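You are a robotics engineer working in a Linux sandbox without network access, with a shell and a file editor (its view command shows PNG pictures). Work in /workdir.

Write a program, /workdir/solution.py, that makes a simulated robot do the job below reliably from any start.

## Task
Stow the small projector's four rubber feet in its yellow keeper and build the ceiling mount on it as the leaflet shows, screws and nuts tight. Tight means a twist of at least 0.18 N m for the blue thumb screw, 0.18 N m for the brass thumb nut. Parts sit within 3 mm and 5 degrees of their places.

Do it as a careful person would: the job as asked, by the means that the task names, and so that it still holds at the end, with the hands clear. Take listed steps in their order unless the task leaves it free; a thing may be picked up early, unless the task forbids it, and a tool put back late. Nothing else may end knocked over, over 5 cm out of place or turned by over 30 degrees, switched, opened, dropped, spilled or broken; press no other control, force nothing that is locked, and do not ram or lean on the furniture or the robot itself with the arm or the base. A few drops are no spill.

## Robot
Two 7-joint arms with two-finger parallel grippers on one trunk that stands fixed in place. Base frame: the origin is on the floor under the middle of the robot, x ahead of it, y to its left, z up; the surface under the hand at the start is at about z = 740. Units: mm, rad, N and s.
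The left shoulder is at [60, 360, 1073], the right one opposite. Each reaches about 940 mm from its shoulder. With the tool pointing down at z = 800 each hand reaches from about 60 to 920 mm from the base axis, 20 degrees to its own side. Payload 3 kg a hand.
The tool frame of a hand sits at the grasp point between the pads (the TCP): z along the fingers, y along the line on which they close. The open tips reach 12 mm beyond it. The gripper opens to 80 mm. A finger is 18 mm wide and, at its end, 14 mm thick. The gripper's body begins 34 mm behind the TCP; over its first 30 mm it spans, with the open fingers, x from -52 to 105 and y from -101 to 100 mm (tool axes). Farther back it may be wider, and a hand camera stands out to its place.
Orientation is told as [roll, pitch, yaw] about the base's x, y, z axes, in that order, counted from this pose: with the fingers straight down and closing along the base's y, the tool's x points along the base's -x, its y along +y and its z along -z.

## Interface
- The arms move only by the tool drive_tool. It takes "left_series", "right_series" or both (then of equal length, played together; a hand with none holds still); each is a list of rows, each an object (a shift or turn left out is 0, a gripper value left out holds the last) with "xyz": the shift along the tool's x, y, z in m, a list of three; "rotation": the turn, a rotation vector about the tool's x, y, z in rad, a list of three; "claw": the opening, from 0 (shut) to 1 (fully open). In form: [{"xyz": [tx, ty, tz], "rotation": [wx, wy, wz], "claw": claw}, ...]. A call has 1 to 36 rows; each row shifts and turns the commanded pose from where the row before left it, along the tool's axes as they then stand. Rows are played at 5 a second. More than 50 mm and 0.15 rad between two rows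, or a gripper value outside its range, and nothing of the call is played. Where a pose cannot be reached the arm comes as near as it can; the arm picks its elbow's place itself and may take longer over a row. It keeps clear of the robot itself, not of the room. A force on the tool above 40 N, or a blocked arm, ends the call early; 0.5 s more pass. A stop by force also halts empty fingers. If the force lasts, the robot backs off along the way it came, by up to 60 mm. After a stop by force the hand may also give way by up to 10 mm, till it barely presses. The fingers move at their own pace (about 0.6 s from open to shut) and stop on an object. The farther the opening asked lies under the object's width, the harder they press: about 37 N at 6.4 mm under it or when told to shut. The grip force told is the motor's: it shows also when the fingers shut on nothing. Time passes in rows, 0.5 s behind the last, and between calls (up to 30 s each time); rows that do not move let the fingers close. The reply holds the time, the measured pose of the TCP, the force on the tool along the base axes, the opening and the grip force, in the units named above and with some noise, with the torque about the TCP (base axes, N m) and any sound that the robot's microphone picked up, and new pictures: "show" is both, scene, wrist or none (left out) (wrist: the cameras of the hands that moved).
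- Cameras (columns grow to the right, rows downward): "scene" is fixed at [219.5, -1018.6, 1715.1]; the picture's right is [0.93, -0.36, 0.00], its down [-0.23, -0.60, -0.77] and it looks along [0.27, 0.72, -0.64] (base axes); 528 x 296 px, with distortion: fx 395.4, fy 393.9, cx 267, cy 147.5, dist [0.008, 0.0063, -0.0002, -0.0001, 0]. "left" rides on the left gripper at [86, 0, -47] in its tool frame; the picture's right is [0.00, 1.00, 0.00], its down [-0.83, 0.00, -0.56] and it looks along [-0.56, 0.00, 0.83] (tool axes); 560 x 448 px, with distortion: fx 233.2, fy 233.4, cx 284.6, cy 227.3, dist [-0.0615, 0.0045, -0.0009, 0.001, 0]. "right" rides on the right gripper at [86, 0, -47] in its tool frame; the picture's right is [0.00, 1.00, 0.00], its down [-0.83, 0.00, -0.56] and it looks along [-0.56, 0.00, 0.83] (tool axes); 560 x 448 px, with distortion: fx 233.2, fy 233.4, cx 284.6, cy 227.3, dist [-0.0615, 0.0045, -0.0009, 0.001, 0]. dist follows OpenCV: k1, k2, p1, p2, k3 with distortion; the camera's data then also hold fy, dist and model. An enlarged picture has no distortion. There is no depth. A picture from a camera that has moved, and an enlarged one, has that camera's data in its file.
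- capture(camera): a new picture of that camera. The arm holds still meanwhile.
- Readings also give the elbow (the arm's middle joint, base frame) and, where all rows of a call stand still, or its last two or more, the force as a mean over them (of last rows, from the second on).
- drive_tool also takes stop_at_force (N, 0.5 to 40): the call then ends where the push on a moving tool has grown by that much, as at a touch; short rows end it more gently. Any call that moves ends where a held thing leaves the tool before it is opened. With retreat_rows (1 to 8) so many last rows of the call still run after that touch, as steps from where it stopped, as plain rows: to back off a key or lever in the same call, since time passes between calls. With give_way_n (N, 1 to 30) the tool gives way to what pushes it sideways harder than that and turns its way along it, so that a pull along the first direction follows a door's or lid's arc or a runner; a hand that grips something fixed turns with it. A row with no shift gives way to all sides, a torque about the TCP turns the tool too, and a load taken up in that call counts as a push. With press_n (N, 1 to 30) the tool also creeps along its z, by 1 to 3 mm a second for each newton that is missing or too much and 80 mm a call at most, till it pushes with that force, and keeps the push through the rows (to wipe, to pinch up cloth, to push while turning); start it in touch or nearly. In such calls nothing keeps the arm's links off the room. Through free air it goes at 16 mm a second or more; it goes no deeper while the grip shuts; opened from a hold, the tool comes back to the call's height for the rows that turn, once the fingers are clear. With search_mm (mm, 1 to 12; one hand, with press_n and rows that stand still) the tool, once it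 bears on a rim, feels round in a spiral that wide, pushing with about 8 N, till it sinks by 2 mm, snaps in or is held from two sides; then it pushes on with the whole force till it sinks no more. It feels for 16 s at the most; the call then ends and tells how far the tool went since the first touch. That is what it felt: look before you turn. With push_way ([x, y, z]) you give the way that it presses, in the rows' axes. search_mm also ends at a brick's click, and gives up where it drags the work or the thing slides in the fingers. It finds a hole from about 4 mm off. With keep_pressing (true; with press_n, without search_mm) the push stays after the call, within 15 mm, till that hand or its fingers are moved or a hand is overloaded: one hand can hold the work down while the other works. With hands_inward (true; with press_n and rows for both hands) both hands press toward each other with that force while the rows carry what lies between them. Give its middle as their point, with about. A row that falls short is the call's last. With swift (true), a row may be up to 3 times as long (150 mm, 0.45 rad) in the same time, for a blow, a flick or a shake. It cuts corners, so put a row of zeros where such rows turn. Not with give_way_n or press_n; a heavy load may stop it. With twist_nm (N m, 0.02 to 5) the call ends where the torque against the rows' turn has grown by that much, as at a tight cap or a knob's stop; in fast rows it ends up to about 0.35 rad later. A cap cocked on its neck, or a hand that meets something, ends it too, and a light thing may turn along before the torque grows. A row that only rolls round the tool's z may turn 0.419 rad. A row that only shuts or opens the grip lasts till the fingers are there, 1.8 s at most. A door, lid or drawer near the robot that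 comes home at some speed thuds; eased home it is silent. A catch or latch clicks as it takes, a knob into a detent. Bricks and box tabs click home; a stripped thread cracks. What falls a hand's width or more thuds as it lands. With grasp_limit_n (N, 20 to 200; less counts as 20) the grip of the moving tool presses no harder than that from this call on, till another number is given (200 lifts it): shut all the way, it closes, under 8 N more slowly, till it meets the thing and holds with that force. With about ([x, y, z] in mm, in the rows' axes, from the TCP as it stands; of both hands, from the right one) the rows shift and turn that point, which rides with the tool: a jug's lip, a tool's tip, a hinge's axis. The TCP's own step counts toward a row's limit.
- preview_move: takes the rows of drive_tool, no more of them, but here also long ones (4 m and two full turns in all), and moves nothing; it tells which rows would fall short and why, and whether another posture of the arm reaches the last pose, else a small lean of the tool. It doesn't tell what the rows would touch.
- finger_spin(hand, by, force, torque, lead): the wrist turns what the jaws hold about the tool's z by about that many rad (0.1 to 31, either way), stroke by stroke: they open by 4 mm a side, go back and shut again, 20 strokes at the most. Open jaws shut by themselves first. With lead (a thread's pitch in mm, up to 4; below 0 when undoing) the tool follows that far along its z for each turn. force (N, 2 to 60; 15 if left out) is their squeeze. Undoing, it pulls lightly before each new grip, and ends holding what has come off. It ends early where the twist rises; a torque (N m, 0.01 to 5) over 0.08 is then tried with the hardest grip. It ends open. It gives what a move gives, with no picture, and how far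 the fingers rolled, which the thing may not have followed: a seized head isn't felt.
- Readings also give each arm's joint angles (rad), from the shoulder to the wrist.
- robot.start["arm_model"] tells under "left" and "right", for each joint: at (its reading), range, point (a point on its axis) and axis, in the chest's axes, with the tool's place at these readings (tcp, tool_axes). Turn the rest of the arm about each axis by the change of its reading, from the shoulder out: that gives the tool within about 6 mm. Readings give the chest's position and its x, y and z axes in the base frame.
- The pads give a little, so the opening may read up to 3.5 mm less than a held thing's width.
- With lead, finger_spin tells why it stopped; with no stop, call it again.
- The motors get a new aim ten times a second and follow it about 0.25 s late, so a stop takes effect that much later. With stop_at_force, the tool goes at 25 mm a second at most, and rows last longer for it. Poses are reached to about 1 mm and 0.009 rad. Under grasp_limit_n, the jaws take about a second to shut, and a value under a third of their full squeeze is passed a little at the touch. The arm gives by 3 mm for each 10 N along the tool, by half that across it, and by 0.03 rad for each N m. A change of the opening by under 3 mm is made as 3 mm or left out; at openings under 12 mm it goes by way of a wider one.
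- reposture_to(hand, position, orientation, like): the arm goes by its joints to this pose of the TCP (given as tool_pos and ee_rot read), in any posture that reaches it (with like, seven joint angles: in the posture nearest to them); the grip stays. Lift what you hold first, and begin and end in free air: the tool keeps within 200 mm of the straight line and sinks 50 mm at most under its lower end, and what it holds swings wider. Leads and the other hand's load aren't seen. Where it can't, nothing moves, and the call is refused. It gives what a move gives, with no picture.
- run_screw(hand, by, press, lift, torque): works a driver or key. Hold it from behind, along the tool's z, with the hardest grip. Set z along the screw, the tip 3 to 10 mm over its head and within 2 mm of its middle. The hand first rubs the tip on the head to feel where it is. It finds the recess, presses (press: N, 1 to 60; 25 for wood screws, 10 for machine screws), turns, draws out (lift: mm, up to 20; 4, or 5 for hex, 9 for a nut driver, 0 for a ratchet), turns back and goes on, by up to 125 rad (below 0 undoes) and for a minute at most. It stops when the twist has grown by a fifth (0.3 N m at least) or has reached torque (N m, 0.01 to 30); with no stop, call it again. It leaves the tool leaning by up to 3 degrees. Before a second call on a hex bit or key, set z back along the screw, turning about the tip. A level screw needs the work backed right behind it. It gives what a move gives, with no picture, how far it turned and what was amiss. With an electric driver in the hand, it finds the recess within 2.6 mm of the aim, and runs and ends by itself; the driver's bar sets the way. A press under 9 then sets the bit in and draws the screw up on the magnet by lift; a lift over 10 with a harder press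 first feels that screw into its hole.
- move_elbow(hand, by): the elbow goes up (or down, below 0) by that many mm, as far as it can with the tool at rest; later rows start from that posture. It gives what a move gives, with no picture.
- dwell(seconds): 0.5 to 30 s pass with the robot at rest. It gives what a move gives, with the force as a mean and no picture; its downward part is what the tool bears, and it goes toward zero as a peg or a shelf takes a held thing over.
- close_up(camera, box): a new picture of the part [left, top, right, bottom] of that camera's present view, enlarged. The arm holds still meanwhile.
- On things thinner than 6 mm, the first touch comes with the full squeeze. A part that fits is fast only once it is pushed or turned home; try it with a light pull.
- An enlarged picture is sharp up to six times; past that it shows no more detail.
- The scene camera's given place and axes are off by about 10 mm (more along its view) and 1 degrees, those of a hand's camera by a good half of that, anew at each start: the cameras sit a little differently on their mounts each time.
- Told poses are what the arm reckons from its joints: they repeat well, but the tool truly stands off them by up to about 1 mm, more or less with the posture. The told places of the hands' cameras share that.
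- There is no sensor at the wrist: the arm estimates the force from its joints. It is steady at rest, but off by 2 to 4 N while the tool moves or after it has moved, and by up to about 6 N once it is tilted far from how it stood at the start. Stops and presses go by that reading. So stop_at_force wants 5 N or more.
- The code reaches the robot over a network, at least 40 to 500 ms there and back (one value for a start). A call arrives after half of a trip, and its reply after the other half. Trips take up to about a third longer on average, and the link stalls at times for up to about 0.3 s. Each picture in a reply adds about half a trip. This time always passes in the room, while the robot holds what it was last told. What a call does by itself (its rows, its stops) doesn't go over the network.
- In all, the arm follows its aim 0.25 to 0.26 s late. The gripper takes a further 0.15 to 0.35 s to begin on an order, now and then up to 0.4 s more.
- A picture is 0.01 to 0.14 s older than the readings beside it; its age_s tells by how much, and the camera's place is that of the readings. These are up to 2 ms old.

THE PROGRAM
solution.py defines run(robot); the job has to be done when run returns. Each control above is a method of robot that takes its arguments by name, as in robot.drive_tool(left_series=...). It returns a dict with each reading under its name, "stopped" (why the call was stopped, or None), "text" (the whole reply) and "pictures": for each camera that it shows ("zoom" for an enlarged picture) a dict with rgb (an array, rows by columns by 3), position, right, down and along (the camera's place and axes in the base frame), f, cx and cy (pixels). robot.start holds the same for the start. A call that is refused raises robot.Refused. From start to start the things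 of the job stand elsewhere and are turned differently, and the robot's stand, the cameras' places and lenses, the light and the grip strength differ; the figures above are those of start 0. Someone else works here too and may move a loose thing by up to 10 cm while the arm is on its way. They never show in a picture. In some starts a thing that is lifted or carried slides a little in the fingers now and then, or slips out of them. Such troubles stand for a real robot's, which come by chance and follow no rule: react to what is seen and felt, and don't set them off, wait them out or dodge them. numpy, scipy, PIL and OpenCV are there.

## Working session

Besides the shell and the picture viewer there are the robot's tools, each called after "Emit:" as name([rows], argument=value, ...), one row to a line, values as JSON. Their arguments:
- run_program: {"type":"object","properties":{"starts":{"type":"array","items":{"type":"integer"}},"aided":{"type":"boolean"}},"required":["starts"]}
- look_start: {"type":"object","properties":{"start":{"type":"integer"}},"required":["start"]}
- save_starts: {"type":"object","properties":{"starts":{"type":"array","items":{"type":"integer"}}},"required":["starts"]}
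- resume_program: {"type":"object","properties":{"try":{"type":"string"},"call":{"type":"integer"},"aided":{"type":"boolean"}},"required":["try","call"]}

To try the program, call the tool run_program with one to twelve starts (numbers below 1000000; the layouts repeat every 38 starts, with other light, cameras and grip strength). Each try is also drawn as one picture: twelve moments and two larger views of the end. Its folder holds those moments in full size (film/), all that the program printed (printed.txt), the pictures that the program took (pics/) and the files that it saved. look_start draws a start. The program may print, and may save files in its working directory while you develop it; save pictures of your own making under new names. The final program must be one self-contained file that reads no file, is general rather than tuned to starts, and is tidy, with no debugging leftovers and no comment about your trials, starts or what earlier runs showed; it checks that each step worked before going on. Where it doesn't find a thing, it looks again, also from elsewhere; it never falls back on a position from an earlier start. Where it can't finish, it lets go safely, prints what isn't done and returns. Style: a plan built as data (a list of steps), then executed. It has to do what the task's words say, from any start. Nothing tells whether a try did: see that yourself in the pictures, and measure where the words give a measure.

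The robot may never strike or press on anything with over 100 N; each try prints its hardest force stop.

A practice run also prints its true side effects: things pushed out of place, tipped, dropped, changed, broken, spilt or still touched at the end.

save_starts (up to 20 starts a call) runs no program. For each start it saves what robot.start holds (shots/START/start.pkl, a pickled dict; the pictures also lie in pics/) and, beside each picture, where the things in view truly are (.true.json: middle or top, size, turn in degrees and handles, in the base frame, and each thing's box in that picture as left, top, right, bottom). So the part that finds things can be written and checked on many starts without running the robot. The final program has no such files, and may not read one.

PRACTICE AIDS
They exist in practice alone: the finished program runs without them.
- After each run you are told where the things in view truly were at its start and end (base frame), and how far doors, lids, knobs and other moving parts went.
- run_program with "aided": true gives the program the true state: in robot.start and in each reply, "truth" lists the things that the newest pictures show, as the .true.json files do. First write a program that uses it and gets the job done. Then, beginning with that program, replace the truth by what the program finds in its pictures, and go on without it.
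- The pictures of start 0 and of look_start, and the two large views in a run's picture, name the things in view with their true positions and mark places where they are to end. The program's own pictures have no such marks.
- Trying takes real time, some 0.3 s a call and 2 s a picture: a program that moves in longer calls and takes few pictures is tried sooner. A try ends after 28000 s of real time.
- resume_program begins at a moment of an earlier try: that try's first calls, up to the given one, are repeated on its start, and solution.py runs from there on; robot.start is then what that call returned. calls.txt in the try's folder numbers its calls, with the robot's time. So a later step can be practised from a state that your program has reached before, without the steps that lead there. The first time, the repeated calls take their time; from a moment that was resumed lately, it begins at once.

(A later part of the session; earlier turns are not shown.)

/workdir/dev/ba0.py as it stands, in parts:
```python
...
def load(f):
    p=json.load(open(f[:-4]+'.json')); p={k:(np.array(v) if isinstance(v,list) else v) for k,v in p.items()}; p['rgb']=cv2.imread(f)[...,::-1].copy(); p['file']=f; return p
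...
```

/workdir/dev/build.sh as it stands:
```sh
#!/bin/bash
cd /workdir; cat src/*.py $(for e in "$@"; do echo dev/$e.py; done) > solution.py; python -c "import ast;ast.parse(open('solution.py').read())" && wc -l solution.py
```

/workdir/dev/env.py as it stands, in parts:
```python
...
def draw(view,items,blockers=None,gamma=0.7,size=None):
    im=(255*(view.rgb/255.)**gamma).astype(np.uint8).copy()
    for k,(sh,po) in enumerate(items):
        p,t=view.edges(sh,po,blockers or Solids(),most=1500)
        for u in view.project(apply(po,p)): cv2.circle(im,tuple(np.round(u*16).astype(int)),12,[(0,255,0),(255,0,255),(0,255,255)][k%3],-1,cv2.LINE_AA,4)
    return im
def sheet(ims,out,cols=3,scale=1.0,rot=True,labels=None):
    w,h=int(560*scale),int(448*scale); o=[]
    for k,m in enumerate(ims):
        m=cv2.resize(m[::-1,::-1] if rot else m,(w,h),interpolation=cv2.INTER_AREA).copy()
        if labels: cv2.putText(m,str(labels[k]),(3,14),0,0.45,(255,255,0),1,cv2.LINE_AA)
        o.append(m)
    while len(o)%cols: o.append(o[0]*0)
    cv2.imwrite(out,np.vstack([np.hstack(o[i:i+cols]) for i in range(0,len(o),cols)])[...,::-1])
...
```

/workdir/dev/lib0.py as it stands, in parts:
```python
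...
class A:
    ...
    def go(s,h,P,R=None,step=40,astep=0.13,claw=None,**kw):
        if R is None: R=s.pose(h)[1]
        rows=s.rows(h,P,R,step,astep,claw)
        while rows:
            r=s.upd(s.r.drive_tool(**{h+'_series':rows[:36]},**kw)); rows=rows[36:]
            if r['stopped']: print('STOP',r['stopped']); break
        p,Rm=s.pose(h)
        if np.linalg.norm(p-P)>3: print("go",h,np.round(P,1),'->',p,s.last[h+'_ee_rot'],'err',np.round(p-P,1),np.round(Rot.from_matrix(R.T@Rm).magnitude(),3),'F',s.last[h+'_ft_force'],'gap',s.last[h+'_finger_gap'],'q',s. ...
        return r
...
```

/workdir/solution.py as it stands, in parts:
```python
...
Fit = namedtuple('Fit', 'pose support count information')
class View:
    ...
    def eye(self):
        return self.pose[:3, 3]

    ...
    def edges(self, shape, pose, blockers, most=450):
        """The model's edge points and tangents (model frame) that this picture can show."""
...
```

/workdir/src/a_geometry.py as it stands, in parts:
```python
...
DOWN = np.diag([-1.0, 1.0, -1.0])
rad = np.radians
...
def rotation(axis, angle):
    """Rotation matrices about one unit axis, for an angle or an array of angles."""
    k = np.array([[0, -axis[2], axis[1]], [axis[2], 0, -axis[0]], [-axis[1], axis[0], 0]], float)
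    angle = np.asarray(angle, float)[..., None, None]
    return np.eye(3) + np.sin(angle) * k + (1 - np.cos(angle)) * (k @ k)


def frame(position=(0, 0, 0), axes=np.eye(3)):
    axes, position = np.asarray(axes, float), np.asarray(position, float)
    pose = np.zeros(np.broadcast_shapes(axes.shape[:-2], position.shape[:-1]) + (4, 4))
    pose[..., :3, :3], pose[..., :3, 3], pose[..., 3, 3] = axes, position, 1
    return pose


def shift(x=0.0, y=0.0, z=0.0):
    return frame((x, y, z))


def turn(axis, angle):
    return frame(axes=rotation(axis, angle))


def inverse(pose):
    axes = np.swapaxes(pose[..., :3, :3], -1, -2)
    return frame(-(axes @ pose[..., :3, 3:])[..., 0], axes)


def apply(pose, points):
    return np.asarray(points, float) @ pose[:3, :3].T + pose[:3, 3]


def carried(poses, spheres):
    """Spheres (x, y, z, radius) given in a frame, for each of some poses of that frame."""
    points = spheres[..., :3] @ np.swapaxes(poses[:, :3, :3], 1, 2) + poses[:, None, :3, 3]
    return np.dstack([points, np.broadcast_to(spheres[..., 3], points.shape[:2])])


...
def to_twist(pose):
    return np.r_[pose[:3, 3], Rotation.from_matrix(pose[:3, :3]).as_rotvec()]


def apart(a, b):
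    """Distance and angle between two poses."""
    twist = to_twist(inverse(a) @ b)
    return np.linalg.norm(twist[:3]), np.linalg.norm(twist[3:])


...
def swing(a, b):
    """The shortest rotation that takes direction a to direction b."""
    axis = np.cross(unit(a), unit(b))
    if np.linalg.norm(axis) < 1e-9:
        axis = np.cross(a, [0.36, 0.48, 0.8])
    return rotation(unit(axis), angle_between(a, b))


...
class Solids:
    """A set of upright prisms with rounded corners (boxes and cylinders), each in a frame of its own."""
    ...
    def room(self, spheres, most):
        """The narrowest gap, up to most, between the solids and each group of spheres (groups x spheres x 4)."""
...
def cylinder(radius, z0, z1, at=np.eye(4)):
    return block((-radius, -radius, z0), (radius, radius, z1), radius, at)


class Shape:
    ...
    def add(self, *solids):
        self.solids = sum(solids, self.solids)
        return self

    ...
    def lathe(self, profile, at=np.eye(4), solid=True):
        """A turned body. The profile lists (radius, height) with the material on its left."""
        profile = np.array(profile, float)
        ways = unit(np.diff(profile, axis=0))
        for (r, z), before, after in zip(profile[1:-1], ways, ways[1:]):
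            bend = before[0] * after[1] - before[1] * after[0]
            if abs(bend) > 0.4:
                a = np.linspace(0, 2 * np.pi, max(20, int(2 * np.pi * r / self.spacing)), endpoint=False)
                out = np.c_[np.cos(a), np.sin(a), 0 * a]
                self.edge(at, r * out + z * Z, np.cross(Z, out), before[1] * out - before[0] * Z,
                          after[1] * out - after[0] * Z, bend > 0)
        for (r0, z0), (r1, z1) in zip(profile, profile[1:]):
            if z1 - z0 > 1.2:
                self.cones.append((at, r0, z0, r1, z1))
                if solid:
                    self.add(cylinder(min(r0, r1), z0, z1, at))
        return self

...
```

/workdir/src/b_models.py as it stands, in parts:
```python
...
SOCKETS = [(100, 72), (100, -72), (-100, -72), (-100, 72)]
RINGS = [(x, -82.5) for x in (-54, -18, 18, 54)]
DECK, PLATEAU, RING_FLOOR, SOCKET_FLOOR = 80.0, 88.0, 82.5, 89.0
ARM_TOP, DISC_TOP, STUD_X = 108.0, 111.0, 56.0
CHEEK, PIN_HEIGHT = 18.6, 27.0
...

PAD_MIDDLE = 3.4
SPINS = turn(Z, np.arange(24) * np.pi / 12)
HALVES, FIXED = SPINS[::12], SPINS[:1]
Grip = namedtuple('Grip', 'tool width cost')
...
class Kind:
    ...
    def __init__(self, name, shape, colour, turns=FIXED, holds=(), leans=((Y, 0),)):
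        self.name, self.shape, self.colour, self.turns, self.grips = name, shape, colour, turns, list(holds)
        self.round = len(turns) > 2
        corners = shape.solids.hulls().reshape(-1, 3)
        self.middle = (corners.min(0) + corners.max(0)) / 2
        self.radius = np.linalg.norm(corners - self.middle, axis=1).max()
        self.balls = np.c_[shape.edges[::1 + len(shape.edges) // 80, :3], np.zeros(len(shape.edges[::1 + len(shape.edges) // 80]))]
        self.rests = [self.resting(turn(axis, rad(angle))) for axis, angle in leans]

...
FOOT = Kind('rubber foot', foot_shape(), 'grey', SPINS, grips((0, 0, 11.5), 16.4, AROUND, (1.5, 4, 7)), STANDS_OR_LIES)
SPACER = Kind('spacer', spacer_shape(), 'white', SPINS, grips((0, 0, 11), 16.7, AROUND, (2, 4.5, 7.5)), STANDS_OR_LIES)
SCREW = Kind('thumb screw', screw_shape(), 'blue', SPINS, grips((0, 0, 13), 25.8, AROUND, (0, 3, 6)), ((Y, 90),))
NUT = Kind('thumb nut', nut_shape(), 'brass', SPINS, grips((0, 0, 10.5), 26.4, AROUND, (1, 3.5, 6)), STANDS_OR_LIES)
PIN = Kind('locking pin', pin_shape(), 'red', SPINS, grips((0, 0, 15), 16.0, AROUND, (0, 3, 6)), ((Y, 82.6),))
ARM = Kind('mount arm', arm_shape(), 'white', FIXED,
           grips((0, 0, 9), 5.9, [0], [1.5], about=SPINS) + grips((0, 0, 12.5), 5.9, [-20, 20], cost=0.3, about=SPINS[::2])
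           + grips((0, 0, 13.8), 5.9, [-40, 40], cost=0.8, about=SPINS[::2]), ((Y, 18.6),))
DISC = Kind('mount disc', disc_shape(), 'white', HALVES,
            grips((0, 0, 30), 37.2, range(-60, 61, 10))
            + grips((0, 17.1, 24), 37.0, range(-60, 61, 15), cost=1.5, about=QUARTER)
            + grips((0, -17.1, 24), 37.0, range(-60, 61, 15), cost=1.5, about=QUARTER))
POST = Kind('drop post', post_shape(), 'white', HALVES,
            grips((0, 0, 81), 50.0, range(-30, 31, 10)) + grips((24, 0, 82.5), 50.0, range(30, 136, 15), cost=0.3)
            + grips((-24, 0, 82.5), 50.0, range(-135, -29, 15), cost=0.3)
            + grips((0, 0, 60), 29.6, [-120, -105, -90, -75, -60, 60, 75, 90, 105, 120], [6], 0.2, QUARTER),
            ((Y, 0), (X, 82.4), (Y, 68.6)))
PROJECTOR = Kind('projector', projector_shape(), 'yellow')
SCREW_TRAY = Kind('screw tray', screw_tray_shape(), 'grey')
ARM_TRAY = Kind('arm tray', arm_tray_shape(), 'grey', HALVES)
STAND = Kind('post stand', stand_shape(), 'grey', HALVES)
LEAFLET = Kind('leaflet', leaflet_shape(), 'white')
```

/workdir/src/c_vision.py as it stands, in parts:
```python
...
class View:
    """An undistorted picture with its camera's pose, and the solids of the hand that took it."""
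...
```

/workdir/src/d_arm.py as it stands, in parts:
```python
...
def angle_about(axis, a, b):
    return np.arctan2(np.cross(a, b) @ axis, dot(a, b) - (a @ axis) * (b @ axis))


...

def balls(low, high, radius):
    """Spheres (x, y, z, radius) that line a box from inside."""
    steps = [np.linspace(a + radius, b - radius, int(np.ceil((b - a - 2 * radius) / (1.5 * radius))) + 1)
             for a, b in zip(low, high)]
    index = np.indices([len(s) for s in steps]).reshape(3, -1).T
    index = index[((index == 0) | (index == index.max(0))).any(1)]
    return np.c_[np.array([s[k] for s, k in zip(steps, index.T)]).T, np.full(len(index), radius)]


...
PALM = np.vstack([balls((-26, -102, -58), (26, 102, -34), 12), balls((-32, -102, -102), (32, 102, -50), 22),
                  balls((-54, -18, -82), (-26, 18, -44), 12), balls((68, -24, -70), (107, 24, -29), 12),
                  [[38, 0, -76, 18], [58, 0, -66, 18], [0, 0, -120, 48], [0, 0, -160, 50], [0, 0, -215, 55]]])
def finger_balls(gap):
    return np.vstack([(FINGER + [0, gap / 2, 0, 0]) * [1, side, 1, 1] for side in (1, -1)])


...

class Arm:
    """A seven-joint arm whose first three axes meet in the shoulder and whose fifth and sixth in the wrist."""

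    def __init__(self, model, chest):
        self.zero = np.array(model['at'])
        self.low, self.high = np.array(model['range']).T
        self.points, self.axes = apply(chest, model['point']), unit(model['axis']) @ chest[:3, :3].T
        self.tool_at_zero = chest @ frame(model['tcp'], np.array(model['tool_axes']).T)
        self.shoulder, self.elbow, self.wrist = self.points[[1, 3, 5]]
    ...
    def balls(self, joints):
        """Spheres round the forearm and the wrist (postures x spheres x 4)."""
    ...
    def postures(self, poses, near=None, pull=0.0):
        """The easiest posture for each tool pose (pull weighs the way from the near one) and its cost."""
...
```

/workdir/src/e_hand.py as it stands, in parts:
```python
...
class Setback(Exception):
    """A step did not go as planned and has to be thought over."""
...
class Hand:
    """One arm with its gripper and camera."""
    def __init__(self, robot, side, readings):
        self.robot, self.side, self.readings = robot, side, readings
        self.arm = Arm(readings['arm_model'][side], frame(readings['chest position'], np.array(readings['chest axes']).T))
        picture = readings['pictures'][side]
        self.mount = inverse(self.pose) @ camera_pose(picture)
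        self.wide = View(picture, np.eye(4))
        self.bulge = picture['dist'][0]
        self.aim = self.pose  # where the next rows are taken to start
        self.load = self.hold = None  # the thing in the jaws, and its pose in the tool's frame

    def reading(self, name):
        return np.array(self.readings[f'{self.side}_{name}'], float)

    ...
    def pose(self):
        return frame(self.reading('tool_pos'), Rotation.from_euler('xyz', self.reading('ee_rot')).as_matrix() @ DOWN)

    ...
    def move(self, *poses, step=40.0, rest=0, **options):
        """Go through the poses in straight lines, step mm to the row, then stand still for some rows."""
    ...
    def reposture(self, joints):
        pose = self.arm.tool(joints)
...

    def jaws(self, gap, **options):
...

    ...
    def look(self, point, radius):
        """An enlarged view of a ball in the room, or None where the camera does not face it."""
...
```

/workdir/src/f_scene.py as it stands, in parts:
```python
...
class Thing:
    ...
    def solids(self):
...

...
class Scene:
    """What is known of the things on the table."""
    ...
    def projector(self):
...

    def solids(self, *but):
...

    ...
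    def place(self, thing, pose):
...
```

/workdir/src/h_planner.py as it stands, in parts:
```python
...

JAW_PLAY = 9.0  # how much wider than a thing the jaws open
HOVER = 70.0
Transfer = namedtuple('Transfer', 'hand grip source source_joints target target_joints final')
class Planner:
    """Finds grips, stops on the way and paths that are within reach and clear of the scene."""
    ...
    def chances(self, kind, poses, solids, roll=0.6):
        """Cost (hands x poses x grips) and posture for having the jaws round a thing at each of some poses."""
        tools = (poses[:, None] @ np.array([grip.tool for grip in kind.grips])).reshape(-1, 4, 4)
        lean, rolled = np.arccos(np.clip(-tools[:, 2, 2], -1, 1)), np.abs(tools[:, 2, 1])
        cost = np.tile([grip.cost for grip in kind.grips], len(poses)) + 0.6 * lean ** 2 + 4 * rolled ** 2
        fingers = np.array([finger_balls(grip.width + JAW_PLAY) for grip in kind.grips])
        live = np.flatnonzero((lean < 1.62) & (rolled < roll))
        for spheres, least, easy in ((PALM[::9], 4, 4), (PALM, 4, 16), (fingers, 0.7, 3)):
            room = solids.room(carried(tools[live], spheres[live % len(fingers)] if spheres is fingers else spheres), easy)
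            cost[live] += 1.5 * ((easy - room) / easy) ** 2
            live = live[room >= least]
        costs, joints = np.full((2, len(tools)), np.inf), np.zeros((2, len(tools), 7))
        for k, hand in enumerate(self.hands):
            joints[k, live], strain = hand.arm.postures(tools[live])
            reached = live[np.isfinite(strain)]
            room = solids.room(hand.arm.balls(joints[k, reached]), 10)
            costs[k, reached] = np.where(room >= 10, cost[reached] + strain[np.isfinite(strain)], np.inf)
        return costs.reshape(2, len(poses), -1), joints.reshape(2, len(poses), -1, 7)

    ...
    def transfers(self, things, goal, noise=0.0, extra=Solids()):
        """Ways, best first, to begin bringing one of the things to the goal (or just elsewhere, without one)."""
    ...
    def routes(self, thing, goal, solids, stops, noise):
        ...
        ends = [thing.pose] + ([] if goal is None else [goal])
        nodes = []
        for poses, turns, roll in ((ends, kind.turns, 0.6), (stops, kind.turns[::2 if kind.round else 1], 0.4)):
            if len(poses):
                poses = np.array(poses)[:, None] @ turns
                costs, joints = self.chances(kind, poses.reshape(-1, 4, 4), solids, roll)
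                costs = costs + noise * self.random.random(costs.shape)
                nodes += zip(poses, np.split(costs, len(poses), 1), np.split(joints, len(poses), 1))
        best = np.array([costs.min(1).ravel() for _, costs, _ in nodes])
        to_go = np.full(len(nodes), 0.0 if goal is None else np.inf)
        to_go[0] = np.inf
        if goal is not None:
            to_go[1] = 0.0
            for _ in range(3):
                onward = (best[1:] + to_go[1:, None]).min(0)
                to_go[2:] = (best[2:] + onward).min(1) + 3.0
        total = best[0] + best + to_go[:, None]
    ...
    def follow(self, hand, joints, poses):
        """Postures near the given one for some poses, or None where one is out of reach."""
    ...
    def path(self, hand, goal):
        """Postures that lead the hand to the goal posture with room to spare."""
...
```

```bash
cd /workdir; python - <<'E'
p='src/d_arm.py'; s=open(p).read()
a=s.index('def balls('); b=s.index('class Arm:'); hand=s[a:b]; s=s[:a]+s[b:]; open(p,'w').write(s)
p='src/b_models.py'; s=open(p).read()
s=s.replace("PAD_MIDDLE = 3.4\nSPINS", hand+"PAD_MIDDLE = 3.4\nJAW_PLAY = 9.0  # how much wider than a thing the jaws open\nSPINS")
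s=s.replace("""self.turns, self.grips = name, shape, colour, turns, list(holds)
""","""self.turns = name, shape, colour, turns
        self.grips = [grip for grip in holds if shape.solids.room(
            carried(grip.tool[None], np.vstack([PALM, finger_balls(grip.width + JAW_PLAY)])), 2)[0] > 1]
""")
s=s.replace("""        self.balls = np.c_[shape.edges[::1 + len(shape.edges) // 80, :3], np.zeros(len(shape.edges[::1 + len(shape.edges) // 80]))]
""","""        self.balls = shape.edges[::1 + len(shape.edges) // 80, :4] * [1, 1, 1, 0]
""")
open(p,'w').write(s)
p='src/h_planner.py'; s=open(p).read(); s=s.replace("JAW_PLAY = 9.0  # how much wider than a thing the jaws open\n","")
s=s.replace("""        best = np.array([costs.min(1)""","""        for k, hand in enumerate(self.hands):
            if hand.load is thing:
                nodes[0][1][:] = np.inf
                nodes[0][1][k, 0, [grip is hand.grip for grip in kind.grips]] = 0
        best = np.array([costs.min(1)""")
open(p,'w').write(s)
p='src/a_geometry.py'; s=open(p).read()
s=s.replace("""                if solid:
                    self.add(cylinder(min(r0, r1), z0, z1, at))
""","""            if solid and z1 > z0:
                self.add(cylinder(min(r0, r1), z0, z1, at))
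"""); open(p,'w').write(s)
p='src/e_hand.py'; s=open(p).read()
s=s.replace("""        self.load = self.hold = None  # the thing in the jaws, and its pose in the tool's frame
""","""        self.load = self.grip = self.hold = None  # the thing in the jaws, how it was taken and its pose in the tool
        outward = 1 if side == 'left' else -1
        self.home = self.arm.postures(frame([[380, 470 * outward, 1100]], DOWN))[0][0]
""")
open(p,'w').write(s)
E
cat > src/i_plan.py <<'E'
# -------------------------------------------------------------------------------------------------- plan

Step = namedtuple('Step', 'text kind seat marks way depth pitch', defaults=(-Z, 6.0, 0.0))
"""One part to bring to its seat (projector's frame). marks: what it goes into or onto, each as the step that
placed that thing (None for the projector) and a point; way and depth: how it goes in; pitch: of its thread."""


def build_plan():
    feet = [Step(f'stow rubber foot {k + 1} in the keeper', FOOT, shift(x, y, RING_FLOOR), [(None, (x, y, 88))], depth=5.5)
            for k, (x, y) in enumerate(RINGS)]
    spacers = [Step(f'set spacer {k + 1} in its socket', SPACER, shift(x, y, SOCKET_FLOOR), [(None, (x, y, 94))], depth=5.0)
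               for k, (x, y) in enumerate(SOCKETS)]
    bores = [(spacer, (x, y, 107.5)) for spacer, (x, y) in zip(spacers, SOCKETS)]
    arms = [Step(f'lay arm {k + 1} on its spacers', ARM, half @ shift(STUD_X, 0, ARM_TOP), bores[2 * k:2 * k + 2], depth=2.5)
            for k, half in enumerate(HALVES)]
    screws = [Step(f'screw in thumb screw {k + 1}', SCREW, shift(x, y, ARM_TOP), [bores[k]], depth=21.5, pitch=0.8)
              for k, (x, y) in enumerate(SOCKETS)]
    studs = [(arm, (x, 0, 120)) for arm, x in zip(arms, (STUD_X, -STUD_X))]
    disc = Step('lay the disc on the studs', DISC, shift(z=DISC_TOP), studs, depth=15.5)
    nuts = [Step(f'screw on thumb nut {k + 1}', NUT, shift(*stud[1][:2], DISC_TOP), [stud], depth=12.5, pitch=1.0)
            for k, stud in enumerate(studs)]
    cheeks = [(disc, (0, y, DISC_TOP + PIN_HEIGHT)) for y in (-CHEEK, CHEEK)]
    post = Step('set the drop post in the clevis', POST, shift(z=DISC_TOP), cheeks, depth=45.5)
    pin = Step('push the locking pin in', PIN, frame(cheeks[0][1], rotation(X, np.pi / 2)), cheeks, Y, 46.0)
    return feet + spacers + arms + screws + [disc] + nuts + [post, pin]


E
cat > src/j_work.py <<'E'
# -------------------------------------------------------------------------------------------------- work

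SURE = 0.45  # the share of a model's edges that has to show for a fit to count


class Worker:
    """Carries out steps: looks, picks, puts, screws, and checks each result."""

    def __init__(self, robot):
        readings = dict(robot.start)
        self.hands = [Hand(robot, side, readings) for side in ('left', 'right')]
        self.scene = Scene(table=740.0)
        self.planner = Planner(self.scene, self.hands)

    # moving about

    def travel(self, hand, joints):
        for other in self.hands:
            if other is not hand and np.abs(other.joints - other.home).max() > 0.5:
                self.follow_path(other, other.home)
        self.follow_path(hand, joints)

    def follow_path(self, hand, joints):
        for posture in self.planner.path(hand, joints):
            stopped = hand.reposture(posture)
            if stopped:
                raise Setback(f'the {hand.side} arm was stopped: {stopped}')

    # measuring

    def refit(self, thing, views, search=4.0, spread=(3, 3, 2, 0.05, 0.05, 0.05), axes=np.eye(3)):
        """Measure a thing anew near where it is thought to be; tells whether it was there."""
        views = [view for view in views if view]
        blockers = self.scene.solids(thing)
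        found = fit(thing.kind.shape, thing.pose, views, spread, blockers, 0.0, 1.2, axes=axes)
        if search and found.support < 0.8:
            other = fit(thing.kind.shape, thing.pose, views, spread, blockers, search, 1.0, axes=axes)
            found = max(found, other, key=lambda each: each.support)
        if found.support < SURE or found.count < 15:
            return False
        self.scene.place(thing, found.pose)
        return True

    def check_hold(self, hand):
        """Make sure that the load is still in the jaws, and measure how it lies there."""
        thing = hand.load
        if hand.gap < hand.grip.width - 4:
            hand.load = None
            raise Setback(f'the {thing.kind.name} is not in the jaws')
        view = hand.look(thing.middle, thing.kind.radius + 4)
        if self.refit(thing, [view], 4.0, (1.5, 0.4, 1.5, 0.015, 0.05, 0.015), hand.pose[:3, :3]):
            hand.hold = inverse(hand.pose) @ thing.pose

    def anchor(self, step):
        return next(thing for thing in self.scene.things if thing.step is step) if step else self.scene.projector

    def marks(self, step):
        """Where the step's marks are now, going by the things that bear them."""
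        return np.array([apply(self.anchor(by).pose @ inverse(by.seat if by else np.eye(4)), point)
                         for by, point in step.marks])

    def goal(self, step):
        base, marks = self.scene.projector.pose, self.marks(step)
        planned = apply(base, [point for _, point in step.marks])
        twist = angle_about(Z, planned[-1] - planned[0], marks[-1] - marks[0]) if len(marks) > 1 else 0.0
        return frame(marks.mean(0)) @ turn(Z, twist) @ frame(-planned.mean(0)) @ base @ step.seat

    def measure_site(self, hand, step):
        """Measure the things that the step's part goes into or onto."""
        for thing in {self.anchor(by): None for by, _ in step.marks}:
            marks = self.marks(step)[[self.anchor(by) is thing for by, _ in step.marks]]
            view = hand.look(marks.mean(0), 14 if thing.kind is SPACER else 40 if thing.kind is DISC else 26)
            if not self.refit(thing, [view], 3.0, (1.5, 1.5, 1.0, 0.003, 0.003, 0.01 if thing.kind is DISC else 0.003)):
                raise Setback(f'the {thing.kind.name} is not seen where it should be')

    # picking and putting

    def pick(self, thing, transfer):
        hand, grip = transfer.hand, transfer.grip
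        thing.pose = transfer.source
        hover = self.planner.follow(hand, transfer.source_joints, [thing.pose @ grip.tool @ shift(z=-HOVER)])
        self.travel(hand, hover[0])
        hand.jaws(grip.width + JAW_PLAY)
        if not self.refit(thing, [hand.look(thing.middle, thing.kind.radius + 8)], 7.0):
            raise Setback(f'the {thing.kind.name} is not seen where it should be')
        tool = thing.pose @ grip.tool
        lowest = (carried(tool[None], finger_balls(grip.width + JAW_PLAY))[0] @ [0, 0, 1, -1]).min()
        tool = shift(z=max(0, self.scene.table + 1.2 - lowest)) @ tool
        stopped = hand.move(tool @ shift(z=-26), step=25) or hand.move(tool, step=5, stop_at_force=7)
        if stopped and apart(hand.pose, tool)[0] > 2.5:
            hand.move(tool @ shift(z=-HOVER))
            raise Setback(f'the fingers met something on the way to the {thing.kind.name}')
        hand.jaws(0)
        if abs(hand.gap - grip.width + 1) > 3.5:
            hand.jaws(max(hand.gap, grip.width) + JAW_PLAY)
            hand.move(tool @ shift(z=-HOVER))
            raise Setback(f'the jaws did not close on the {thing.kind.name} as planned')
        hold = inverse(hand.pose) @ thing.pose
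        hold[1, 3] = inverse(grip.tool)[1, 3]
        hand.load, hand.grip, hand.hold = thing, grip, hold
        hand.move(shift(z=25) @ hand.pose, step=9, rest=1)
        self.check_hold(hand)

    def put(self, step, transfer):
        """Bring the load to a stop on its way or into its seat."""
        hand, target = transfer.hand, transfer.target
        thing = hand.load
        way, depth = (self.scene.projector.pose[:3, :3] @ step.way, step.depth) if transfer.final else (-Z, 2.0)

        def tool(height):
            return frame(-height * way) @ target @ inverse(hand.hold)

        marks = [(mark, 8) for mark in self.marks(step)] if transfer.final else [(target[:3, 3], 8)]
        outlook = self.planner.outlook(hand, transfer.target_joints, tool(0), marks, tool(depth + 8),
                                       (thing.kind, hand.hold, thing), hand.gap)
        if outlook is None:
            raise Setback('no clear way in')
        self.travel(hand, outlook)
        if transfer.final:
            variant = inverse(self.goal(step)) @ target
            self.measure_site(hand, step)
            target = self.goal(step) @ variant
        self.check_hold(hand)
        hand.move(tool(depth + 8), step=25)
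        hand.move(tool(depth + 2), step=3)
        hand.move(tool(-1.0), step=2.5, stop_at_force=7)
        left = (target[:3, 3] - thing.pose[:3, 3]) @ way
        print('   left %.2f' % left, 'off', thing.pose[:3, 3] - target[:3, 3], 'F', hand.reading('ft_force'))
        return target

    def release(self, hand):
        thing, hand.load = hand.load, None
        hand.jaws(hand.grip.width + JAW_PLAY)
        hand.move(hand.pose @ shift(z=-HOVER), step=18, rest=1)
        return self.refit(thing, [hand.look(thing.middle, thing.kind.radius + 8)])


E
cat > dev/h.py <<'E'
import pickle,time,os,glob,traceback
np.set_printoptions(precision=2,suppress=True,linewidth=170)
LOG=dict(n=0,calls=0)
KINDS=[FOOT,SPACER,SCREW,NUT,PIN,ARM,DISC,POST,PROJECTOR,SCREW_TRAY,ARM_TRAY,STAND,LEAFLET]
def slim(v): return dict(jpg=cv2.imencode('.jpg',v.rgb,[1,97,cv2.IMWRITE_JPEG_SAMPLING_FACTOR,cv2.IMWRITE_JPEG_SAMPLING_FACTOR_444])[1],f=v.focal,cx=v.centre[0],cy=v.centre[1],pose=v.pose,hand=(v.hand.poses,v.hand.sizes))
_refit=Worker.refit; _fit=fit; LAST=[]
def fit(*a,**k):
    r=_fit(*a,**k); LAST.append(r); return r
def refit(self,thing,views,*a,**k):
    old=thing.pose; del LAST[:]; ok=_refit(self,thing,views,*a,**k); LOG['n']+=1; b=self.scene.solids(thing)
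    best=max(LAST,key=lambda f:f.support) if LAST else Fit(old,0,0,0); d=apply(best.pose,thing.kind.middle)-apply(old,thing.kind.middle)
    print('  fit#%d %s %s sup %s n %d d'%(LOG['n'],thing.kind.name,'ok' if ok else 'FAIL',[round(float(f.support),2) for f in LAST][:4],best.count),d,'rot %.1f'%np.degrees(apart(old,best.pose)[1]))
    os.makedirs('fits',exist_ok=True)
    pickle.dump(dict(kind=thing.kind.name,old=old,new=best.pose,views=[slim(v) for v in views if v],blockers=(b.poses,b.sizes),a=a,k=k),open('fits/%d.pkl'%LOG['n'],'wb'))
    return ok
Worker.refit=refit
_call=Hand.call
def call(self,control,**a):
    LOG['calls']+=1; r=_call(self,control,**a)
    if r.get('stopped'): print('   [%d %s stopped: %s]'%(LOG['calls'],control,str(r['stopped'])[:150]))
    if control=='finger_spin' or 'search_mm' in a or 'ound' in r.get('text',''): print('   TEXT',' | '.join(l for l in r['text'].split('\n') if not l.startswith(('left_','right_','chest','t:')))[:420])
    return r
Hand.call=call
def save(w,plan,k):
    h=w.hands[0]; h.call('dwell',seconds=0.5); os.makedirs('/workdir/ck',exist_ok=True)
    st=dict(k=k,calls=LOG['calls'],n=LOG['n'],model=h.readings['arm_model'],pics=LOG['pics'],mounts=[x.mount for x in w.hands],table=w.scene.table,free=w.scene.free,
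        things=[(t.kind.name,t.pose,[i for i,s in enumerate(plan) if s is t.step]) for t in w.scene.things])
    pickle.dump(st,open('/workdir/ck/%s.pkl'%key(h.readings),'wb')); print('== checkpoint step',k,'call',LOG['calls'],'t',h.readings['t'],'cpu %.0f'%time.process_time())
def key(r): return '%.1f_%.1f_%.1f'%(r['t'],r['left_tool_pos'][0],r['right_tool_pos'][0])
def restore(robot,plan):
    f='/workdir/ck/%s.pkl'%key(robot.start)
    if robot.start['t']<1: LOG['pics']=robot.start['pictures']; return Worker(robot),None
    st=pickle.load(open(f,'rb')); robot.start['arm_model']=st['model']; robot.start['pictures']=LOG['pics']=st['pics']; w=Worker(robot)
    LOG['calls']=st['calls']; LOG['n']=st['n']; w.scene.table=st['table']; w.scene.free=st['free']
    for x,m in zip(w.hands,st['mounts']): x.mount=m
    for n,p,s in st['things']:
        t=Thing([k for k in KINDS if k.name==n][0],p); t.step=plan[s[0]] if s else None; w.scene.things.append(t)
    return w,st['k']
E
cat > dev/exp2.py <<'E'
def scene0(w):
    M=pickle.load(open('/workdir/dev/M0.pkl','rb'))
    for h in w.hands: h.mount=M[h.side]
    P=shift(672.3,4.4,739.5)@turn(Z,rad(-179.25)); T=[(PROJECTOR,P)]+[(FOOT,P@shift(x,y,89)) for x,y in SOCKETS]
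    T+=[(SPACER,shift(x,y,740)) for x,y in[(596,-440),(614,-403),(580,-154),(472,47)]]
    for x,y,a in[(478,-122,-24),(457,-68,94)]: T+=[(SCREW,shift(x,y,740)@turn(Z,rad(a+180))@SCREW.rests[0])]
    T+=[(ARM,shift(x,y,z)@turn(Z,rad(a))@turn(Y,rad(19))@shift(-22.5,0,2)) for x,y,z,a in[(633,389,752,80),(621,211,758,-83)]]
    T+=[(DISC,shift(770,-322,743)@turn(Z,rad(5))),(POST,shift(794.6,316,740)@turn(Z,rad(-68.3))),(PIN,frame([543,-337,764.5],swing(Z,-X))),(NUT,shift(547.4,-444.4,740))]
    T+=[(SCREW_TRAY,shift(585,-285,740)),(ARM_TRAY,shift(606,224,740)),(STAND,shift(775,228,740)),(LEAFLET,shift(848,10,740))]
    w.scene.things=[Thing(*t) for t in T]
    w.scene.free=np.array([(x,y) for x in range(380,760,20) for y in range(-400,400,20)],float)
def run(robot):
    plan=build_plan(); w,k0=restore(robot,plan)
    if k0 is None: scene0(w); k0=0
    for k in range(k0,STOP):
        step=plan[k]; print('STEP',k,step.text)
        while True:
            loose=[t for t in w.scene.all(step.kind) if not t.step]; t0=time.process_time()
            if not loose: break
            thing,tr=w.planner.transfers(loose,w.goal(step))[0]
            print(' transfer',tr.hand.side,thing.middle,'->',tr.target[:3,3],tr.final,'lean',np.degrees(np.arccos([-(p@tr.grip.tool)[2,2] for p in(tr.source,tr.target)])),'%.1fs'%(time.process_time()-t0))
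            w.pick(thing,tr); print('   gap',tr.hand.gap); target=w.put(step,tr); w.release(tr.hand); print('   result',to_twist(inverse(target)@thing.pose)*[1,1,1,57,57,57])
            if tr.final: thing.pose=thing.pose@inverse(tr.target)@w.goal(step) if False else min(thing.pose@step.kind.turns,key=lambda p:apart(p,w.goal(step))[1]); thing.step=step; break
        save(w,plan,k+1)
STOP=10
E
dev/build.sh h exp2; cat > dev/t.py <<'E'
exec(open('/workdir/solution.py').read())
s=pickle.load(open('/workdir/shots/0/start.pkl','rb'))
class R: start=s
plan=build_plan(); w=Worker(R); scene0(w)
for st in plan:
    loose=[t for t in w.scene.all(st.kind) if not t.step]; t0=time.time()
    if not loose: continue
    ways=w.planner.transfers(loose,w.goal(st))
    if not ways: print(st.text,'NONE'); continue
    thing,tr=ways[0]; print(st.text,tr.hand.side,thing.middle,'->',tr.target[:3,3],tr.final,'lean',np.degrees(np.arccos([-(p@tr.grip.tool)[2,2] for p in(tr.source,tr.target)])),'%.1fs'%(time.time()-t0))
    thing.pose=w.goal(st); thing.step=st
E
OPENBLAS_NUM_THREADS=1 python dev/t.py
```

```text
1332 solution.py
stow rubber foot 1 in the keeper left [571.37  75.08 837.  ] -> [725.22  87.6  822.  ] True lean [0. 0.] 0.4s
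stow rubber foot 2 in the keeper left [573.25 -68.9  837.  ] -> [689.22  87.13 822.  ] True lean [0. 0.] 0.3s
stow rubber foot 3 in the keeper left [771.35  77.7  837.  ] -> [653.22  86.66 822.  ] True lean [0. 0.] 0.2s
stow rubber foot 4 in the keeper right [773.23 -66.28 837.  ] -> [617.22  86.19 822.  ] True lean [0. 0.] 0.1s
set spacer 1 in its socket right [ 596.   -440.    749.25] -> [573.25 -68.9  828.5 ] True lean [0. 0.] 0.4s
set spacer 2 in its socket right [ 614.   -403.    749.25] -> [571.37  75.08 828.5 ] True lean [0. 0.] 0.3s
set spacer 3 in its socket left [472.    47.   749.25] -> [771.35  77.7  828.5 ] True lean [0. 0.] 0.1s
set spacer 4 in its socket right [ 580.   -154.    749.25] -> [773.23 -66.28 828.5 ] True lean [15. 15.] 0.1s
lay arm 1 on its spacers left [620.93 211.55 757.93] -> [616.3    3.67 847.5 ] True lean [19.  0.] 0.0s
lay arm 2 on its spacers left [632.9  388.45 751.93] -> [728.3    5.13 847.5 ] True lean [19.  0.] 0.0s
screw in thumb screw 1 right [457.  -68.  752.9] -> [573.25 -68.9  847.5 ] True lean [15. 90.] 0.2s
screw in thumb screw 2 left [ 478.  -122.   752.9] -> [571.37  75.08 847.5 ] True lean [15. 75.] 0.1s
lay the disc on the studs right [ 770.   -322.    764.07] -> [672.3   4.4 850.5] True lean [0. 0.] 0.0s
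screw on thumb nut 1 right [ 547.4 -444.4  748. ] -> [616.3    3.67 850.5 ] True lean [0. 0.] 0.1s
set the drop post in the clevis left [794.6 316.  784. ] -> [672.3   4.4 850.5] True lean [0. 0.] 0.0s
push the locking pin in left [ 551.  -337.   764.5] -> [672.06  23.   877.5 ] True lean [33.23 30.  ] 0.0s
```

Emit:
run_program(starts=[0])

```text
start 0: the program crashed; ended at 224 s after 166 calls; force stops 0; side effects: none; picture: runs/011_start0/film.png
truly, at the start (base frame, mm): small projector middle [672.0, 15.0, 787.0], turned -179.0 degrees; rubber foot middle [772.0, 78.0, 838.0], turned -179.0 degrees; rubber foot middle [773.0, -66.0, 838.0], turned -179.0 degrees; rubber foot middle [572.0, 75.0, 838.0], turned -179.0 degrees; rubber foot middle [573.0, -69.0, 838.0], turned -179.0 degrees; white spacer middle [596.0, -440.0, 749.0], turned -167.0 degrees; white spacer middle [614.0, -403.0, 749.0], turned -74.0 degrees; white spacer middle [580.0, -154.0, 749.0], turned 43.0 degrees; white spacer middle [472.0, 47.0, 749.0], turned 77.0 degrees; mount arm middle [633.0, 389.0, 752.0], turned 80.0 degrees; mount arm middle [621.0, 211.0, 758.0], turned -83.0 degrees; mount disc middle [770.0, -322.0, 764.0], turned 5.0 degrees; drop post middle [795.0, 316.0, 784.0], turned -68.0 degrees; red locking pin middle [551.0, -337.0, 764.0], turned -90.0 degrees; blue thumb screw middle [478.0, -122.0, 753.0], turned -24.0 degrees; blue thumb screw middle [457.0, -68.0, 753.0], turned 94.0 degrees
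truly, at the end (base frame, mm): small projector middle [672.0, 15.0, 787.0], turned -179.0 degrees; rubber foot middle [655.0, 86.0, 834.0], turned -164.0 degrees; rubber foot middle [618.0, 87.0, 834.0], turned 166.0 degrees; rubber foot middle [726.0, 87.0, 834.0], turned -150.0 degrees; rubber foot middle [690.0, 86.0, 834.0], turned -134.0 degrees; white spacer middle [573.0, -69.0, 838.0], turned -122.0 degrees; white spacer middle [572.0, 75.0, 838.0], turned -53.0 degrees; white spacer middle [773.0, -67.0, 838.0], turned 39.0 degrees; white spacer middle [771.0, 78.0, 838.0], turned 33.0 degrees; mount arm middle [633.0, 389.0, 752.0], turned 80.0 degrees; mount arm middle [637.0, 235.0, 758.0], turned -86.0 degrees; mount disc middle [770.0, -322.0, 764.0], turned 5.0 degrees; drop post middle [795.0, 316.0, 784.0], turned -68.0 degrees; red locking pin middle [551.0, -337.0, 764.0], turned -90.0 degrees; blue thumb screw middle [478.0, -122.0, 753.0], turned -24.0 degrees; blue thumb screw middle [457.0, -68.0, 753.0], turned 94.0 degrees
.1
  fit#32 spacer ok sup [0.76, 0.73] n 153 d [-0.09  0.2   0.26] rot 0.2
   gap 15.6
  fit#33 projector ok sup [0.36, 0.61] n 145 d [ 1.04 -0.03  0.84] rot 0.1
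  fit#34 spacer ok sup [0.76, 0.76] n 168 d [ 0.14 -0.11 -0.11] rot 0.1
   left 0.08 off [ 0.2  -0.24  0.08] F [ 0.  -0.5  2.3]
  fit#35 spacer ok sup [0.66, 0.66] n 163 d [-0.39  0.03  0.11] rot 0.1
   result [ 0.09 -0.27  0.19  0.02 -0.18  0.15]
== checkpoint step 7 call 136 t 179.1 cpu 5
STEP 7 set spacer 4 in its socket
 transfer right [ 580.   -154.    749.25] -> [773.28 -66.2  829.23] True lean [15.   14.95] 0.1s
  fit#36 spacer ok sup [0.81] n 196 d [ 0.59  1.03 -0.31] rot 0.1
  fit#37 spacer ok sup [0.79, 0.79] n 142 d [-0.3  -0.39  0.48] rot 0.1
   gap 14.9
  fit#38 projector ok sup [0.46, 0.65] n 120 d [-0.4  -0.49 -0.37] rot 0.0
  fit#39 spacer ok sup [0.08, 0.8] n 149 d [ 0.07  0.1  -2.23] rot 0.1
   left 0.37 off [0.23 0.1  0.37] F [0.6 0.  2.7]
  fit#40 spacer ok sup [0.76, 0.76] n 161 d [ 0.11 -0.32 -0.06] rot 0.2
   result [-0.05 -0.42  0.31  0.04 -0.04  0.29]
== checkpoint step 8 call 156 t 207.6 cpu 5
STEP 8 lay arm 1 on its spacers
 transfer left [620.93 211.55 757.93] -> [616.19   3.08 848.03] True lean [19.    0.03] 0.1s
  fit#41 mount arm ok sup [0.79, 0.79] n 450 d [ 0.23 -0.81  0.06] rot 0.6
  fit#42 mount arm ok sup [0.85] n 355 d [ 0.04  0.18 -0.04] rot 0.3
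   gap 5.0
   [166 reposture_to stopped: stopped (left hand): the held thing left the tool; the commanded pose is now the measured one]
Traceback (most recent call last):
  File "solution.py", line 1329, in run
    w.pick(thing,tr); print('   gap',tr.hand.gap); target=w.put(step,tr); w.release(tr.hand); print('   result',to_twist(inverse(target)@thing.pose)*[1,1,1,57,57,57])
                                                          ~~~~~^^^^^^^^^
  File "solution.py", line 1250, in put
    self.travel(hand, outlook)
    ~~~~~~~~~~~^^^^^^^^^^^^^^^
  File "solution.py", line 1153, in travel
    self.follow_path(hand, joints)
    ~~~~~~~~~~~~~~~~^^^^^^^^^^^^^^
  File "solution.py", line 1159, in follow_path
    raise Setback(f'the {hand.side} arm was stopped: {stopped}')
<run_path>.Setback: the left arm was stopped: stopped (left hand): the held thing left the tool; the commanded pose is now the measured one
```

```bash
cd /workdir; head -62 runs/011_start0/printed.txt | cut -c1-170; cat > dev/show.py <<'E'
# usage: show.py RUN ids... [c=cols s=scale] : overlays (green=new, magenta=old if o=1)
exec(open('/workdir/dev/env.py').read())
KINDS={k.name:k for k in globals().values() if isinstance(k,Kind)}
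def fat(d): return View(dict(rgb=cv2.imdecode(d['jpg'],1),f=d['f'],cx=d['cx'],cy=d['cy']),d['pose'],Solids(*d['hand']))
def load(run,i):
    d=pickle.load(open(glob.glob(f'/workdir/runs/{run}*/fits/{i}.pkl')[0],'rb')); d['views']=[fat(v) for v in d['views']]; d['blockers']=Solids(*d['blockers']); d['kind']=KINDS[d['kind']]; return d
if __name__=='__main__' and len(sys.argv)>2:
    o=dict(c=4,s=.7,o=0,g=.7,n=1); o.update({a[0]:float(a[2:]) for a in sys.argv[2:] if '=' in a}); I=[];L=[]
    for i in sys.argv[2:]:
        if '=' in i: continue
        d=load(sys.argv[1],i)
        for v in d['views'][:4]: I.append(draw(v,[(d['kind'].shape,d['new'])]*int(o['n'])+[(d['kind'].shape,d['old'])]*int(o['o']),d['blockers'],o['g'])); L.append(i)
    sheet(I,'/workdir/m1.png',int(o['c']),o['s'],labels=L)
E
python dev/show.py 011 1 2 3 5 8 21 22 23 25 33 41 42
```

```text
STEP 0 stow rubber foot 1 in the keeper
 transfer left [571.37  75.08 837.  ] -> [725.22  87.6  822.  ] True lean [0. 0.] 0.4s
  fit#1 rubber foot ok sup [0.74, 0.74] n 87 d [0.22 1.05 2.09] rot 4.1
  fit#2 rubber foot FAIL sup [0.34, 0.33] n 67 d [ 0.33 -0.01  0.11] rot 0.8
   gap 14.6
  fit#3 projector ok sup [0.34, 0.7] n 217 d [ 0.78 -0.23  1.47] rot 0.1
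  fit#4 rubber foot FAIL sup [0.22, 0.27] n 72 d [ 0.15  0.3  -1.37] rot 2.4
   [16 drive_tool stopped: stopped in row 4 (left hand): the force on the tool changed by as much as was asked; the commanded pose now lies on the row's line, as far alon
   left 3.84 off [-0.22  0.32  3.84] F [-0.1 -0.7  0.6]
  fit#5 rubber foot ok sup [0.76, 0.76] n 89 d [-0.24  0.27 -0.54] rot 0.4
   result [-0.71  0.05  3.31 -0.21 -0.21  0.17]
== checkpoint step 1 call 20 t 26.0 cpu 1
STEP 1 stow rubber foot 2 in the keeper
 transfer left [573.85 -68.95 838.41] -> [690.06  86.9  823.43] True lean [0.09 0.09] 0.3s
  fit#6 rubber foot ok sup [0.65, 0.64] n 83 d [-0.1   1.2   0.38] rot 2.1
  fit#7 rubber foot FAIL sup [0.35, 0.41] n 68 d [ 0.21 -1.19 -0.79] rot 1.4
   gap 14.6
  fit#8 projector ok sup [0.74, 0.74] n 278 d [-0.55 -0.   -1.28] rot 0.2
  fit#9 rubber foot FAIL sup [0.37, 0.25] n 71 d [ 2.23 -1.93 -2.22] rot 0.4
   [35 drive_tool stopped: stopped in row 4 (left hand): the force on the tool changed by as much as was asked; the commanded pose now lies on the row's line, as far alon
   left 5.13 off [-0.17 -0.04  5.13] F [ 0.8  0.5 -0.9]
  fit#10 rubber foot ok sup [0.75, 0.75] n 91 d [ 0.08  0.32 -0.2 ] rot 2.4
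   result [ 0.1   0.17  4.94  0.38 -2.63  0.07]
== checkpoint step 2 call 39 t 50.3 cpu 2
STEP 2 stow rubber foot 3 in the keeper
 transfer left [771.8   77.2  837.08] -> [653.71  86.57 822.04] True lean [0.12 0.12] 0.2s
  fit#11 rubber foot ok sup [0.73, 0.72] n 87 d [-0.57  1.25  1.53] rot 3.3
  fit#12 rubber foot FAIL sup [0.3, 0.29] n 61 d [ 1.13 -2.03 -1.32] rot 2.3
   gap 14.4
  fit#13 projector ok sup [0.73, 0.73] n 274 d [ 0.11 -0.05  0.23] rot 0.1
  fit#14 rubber foot FAIL sup [0.43, 0.36] n 65 d [ 2.28 -1.98 -1.91] rot 1.1
   [54 drive_tool stopped: stopped in row 4 (left hand): the force on the tool changed by as much as was asked; the commanded pose now lies on the row's line, as far alon
   left 4.32 off [0.05 0.54 4.32] F [ 1.   0.5 -0.1]
  fit#15 rubber foot ok sup [0.74, 0.73] n 91 d [-0.01  0.1   0.22] rot 1.2
   result [-0.25  0.49  4.54  0.05 -1.31  0.01]
== checkpoint step 3 call 58 t 73.0 cpu 2
STEP 3 stow rubber foot 4 in the keeper
 transfer right [773.36 -66.81 837.48] -> [617.87  86.18 822.33] True lean [0.17 0.17] 0.1s
  fit#16 rubber foot ok sup [0.71, 0.71] n 85 d [-0.84 -0.58  0.76] rot 0.5
  fit#17 rubber foot FAIL sup [0.3, 0.31] n 57 d [-0.33 -0.51 -0.48] rot 2.8
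   gap 14.4
  fit#18 projector ok sup [0.75, 0.75] n 249 d [-0.22  0.59  0.22] rot 0.2
  fit#19 rubber foot FAIL sup [0.41, 0.37] n 62 d [ 0.19 -0.17 -0.56] rot 0.3
   [74 drive_tool stopped: stopped in row 4 (right hand): the force on the tool changed by as much as was asked; the commanded pose now lies on the row's line, as far alo
   left 3.77 off [ 0.16 -0.47  3.77] F [ 0.7  0.2 -1. ]
  fit#20 rubber foot ok sup [0.71, 0.71] n 91 d [-0.04  0.25 -0.2 ] rot 0.5
   result [-0.14 -0.26  3.57 -0.06  0.57 -0.17]
== checkpoint step 4 call 78 t 101.0 cpu 3
STEP 4 set spacer 1 in its socket
 transfer right [ 596.   -440.    749.25] -> [573.36 -68.56 829.22] True lean [0.   0.06] 0.4s
  fit#21 spacer ok sup [0.82] n 196 d [ 0.32  0.84 -0.46] rot 0.1
  fit#22 spacer ok sup [0.79, 0.79] n 144 d [0.02 0.02 0.2 ] rot 0.1
   gap 14.9
  fit#23 projector ok sup [0.58, 0.62] n 120 d [-0.75  0.61 -0.15] rot 0.0
  fit#24 spacer ok sup [0.82] n 144 d [-0.03 -0.09  0.05] rot 0.0
   left -0.26 off [ 0.51 -0.58 -0.26] F [0.8 0.5 1.7]
  fit#25 spacer ok sup [0.81] n 161 d [-0.34 -0.15 -0.06] rot 0.2
   result [-0.69 -0.32 -0.32 -0.04  0.14  0.01]
== checkpoint step 5 call 97 t 126.2 cpu 4
STEP 5 set spacer 2 in its socket
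 transfer right [ 614.   -403.    749.25] -> [570.77  76.09 828.92] True lean [0.   0.05] 0.3s
  fit#26 spacer ok sup [0.83] n 196 d [ 0.22  0.64 -0.33] rot 0.1
```

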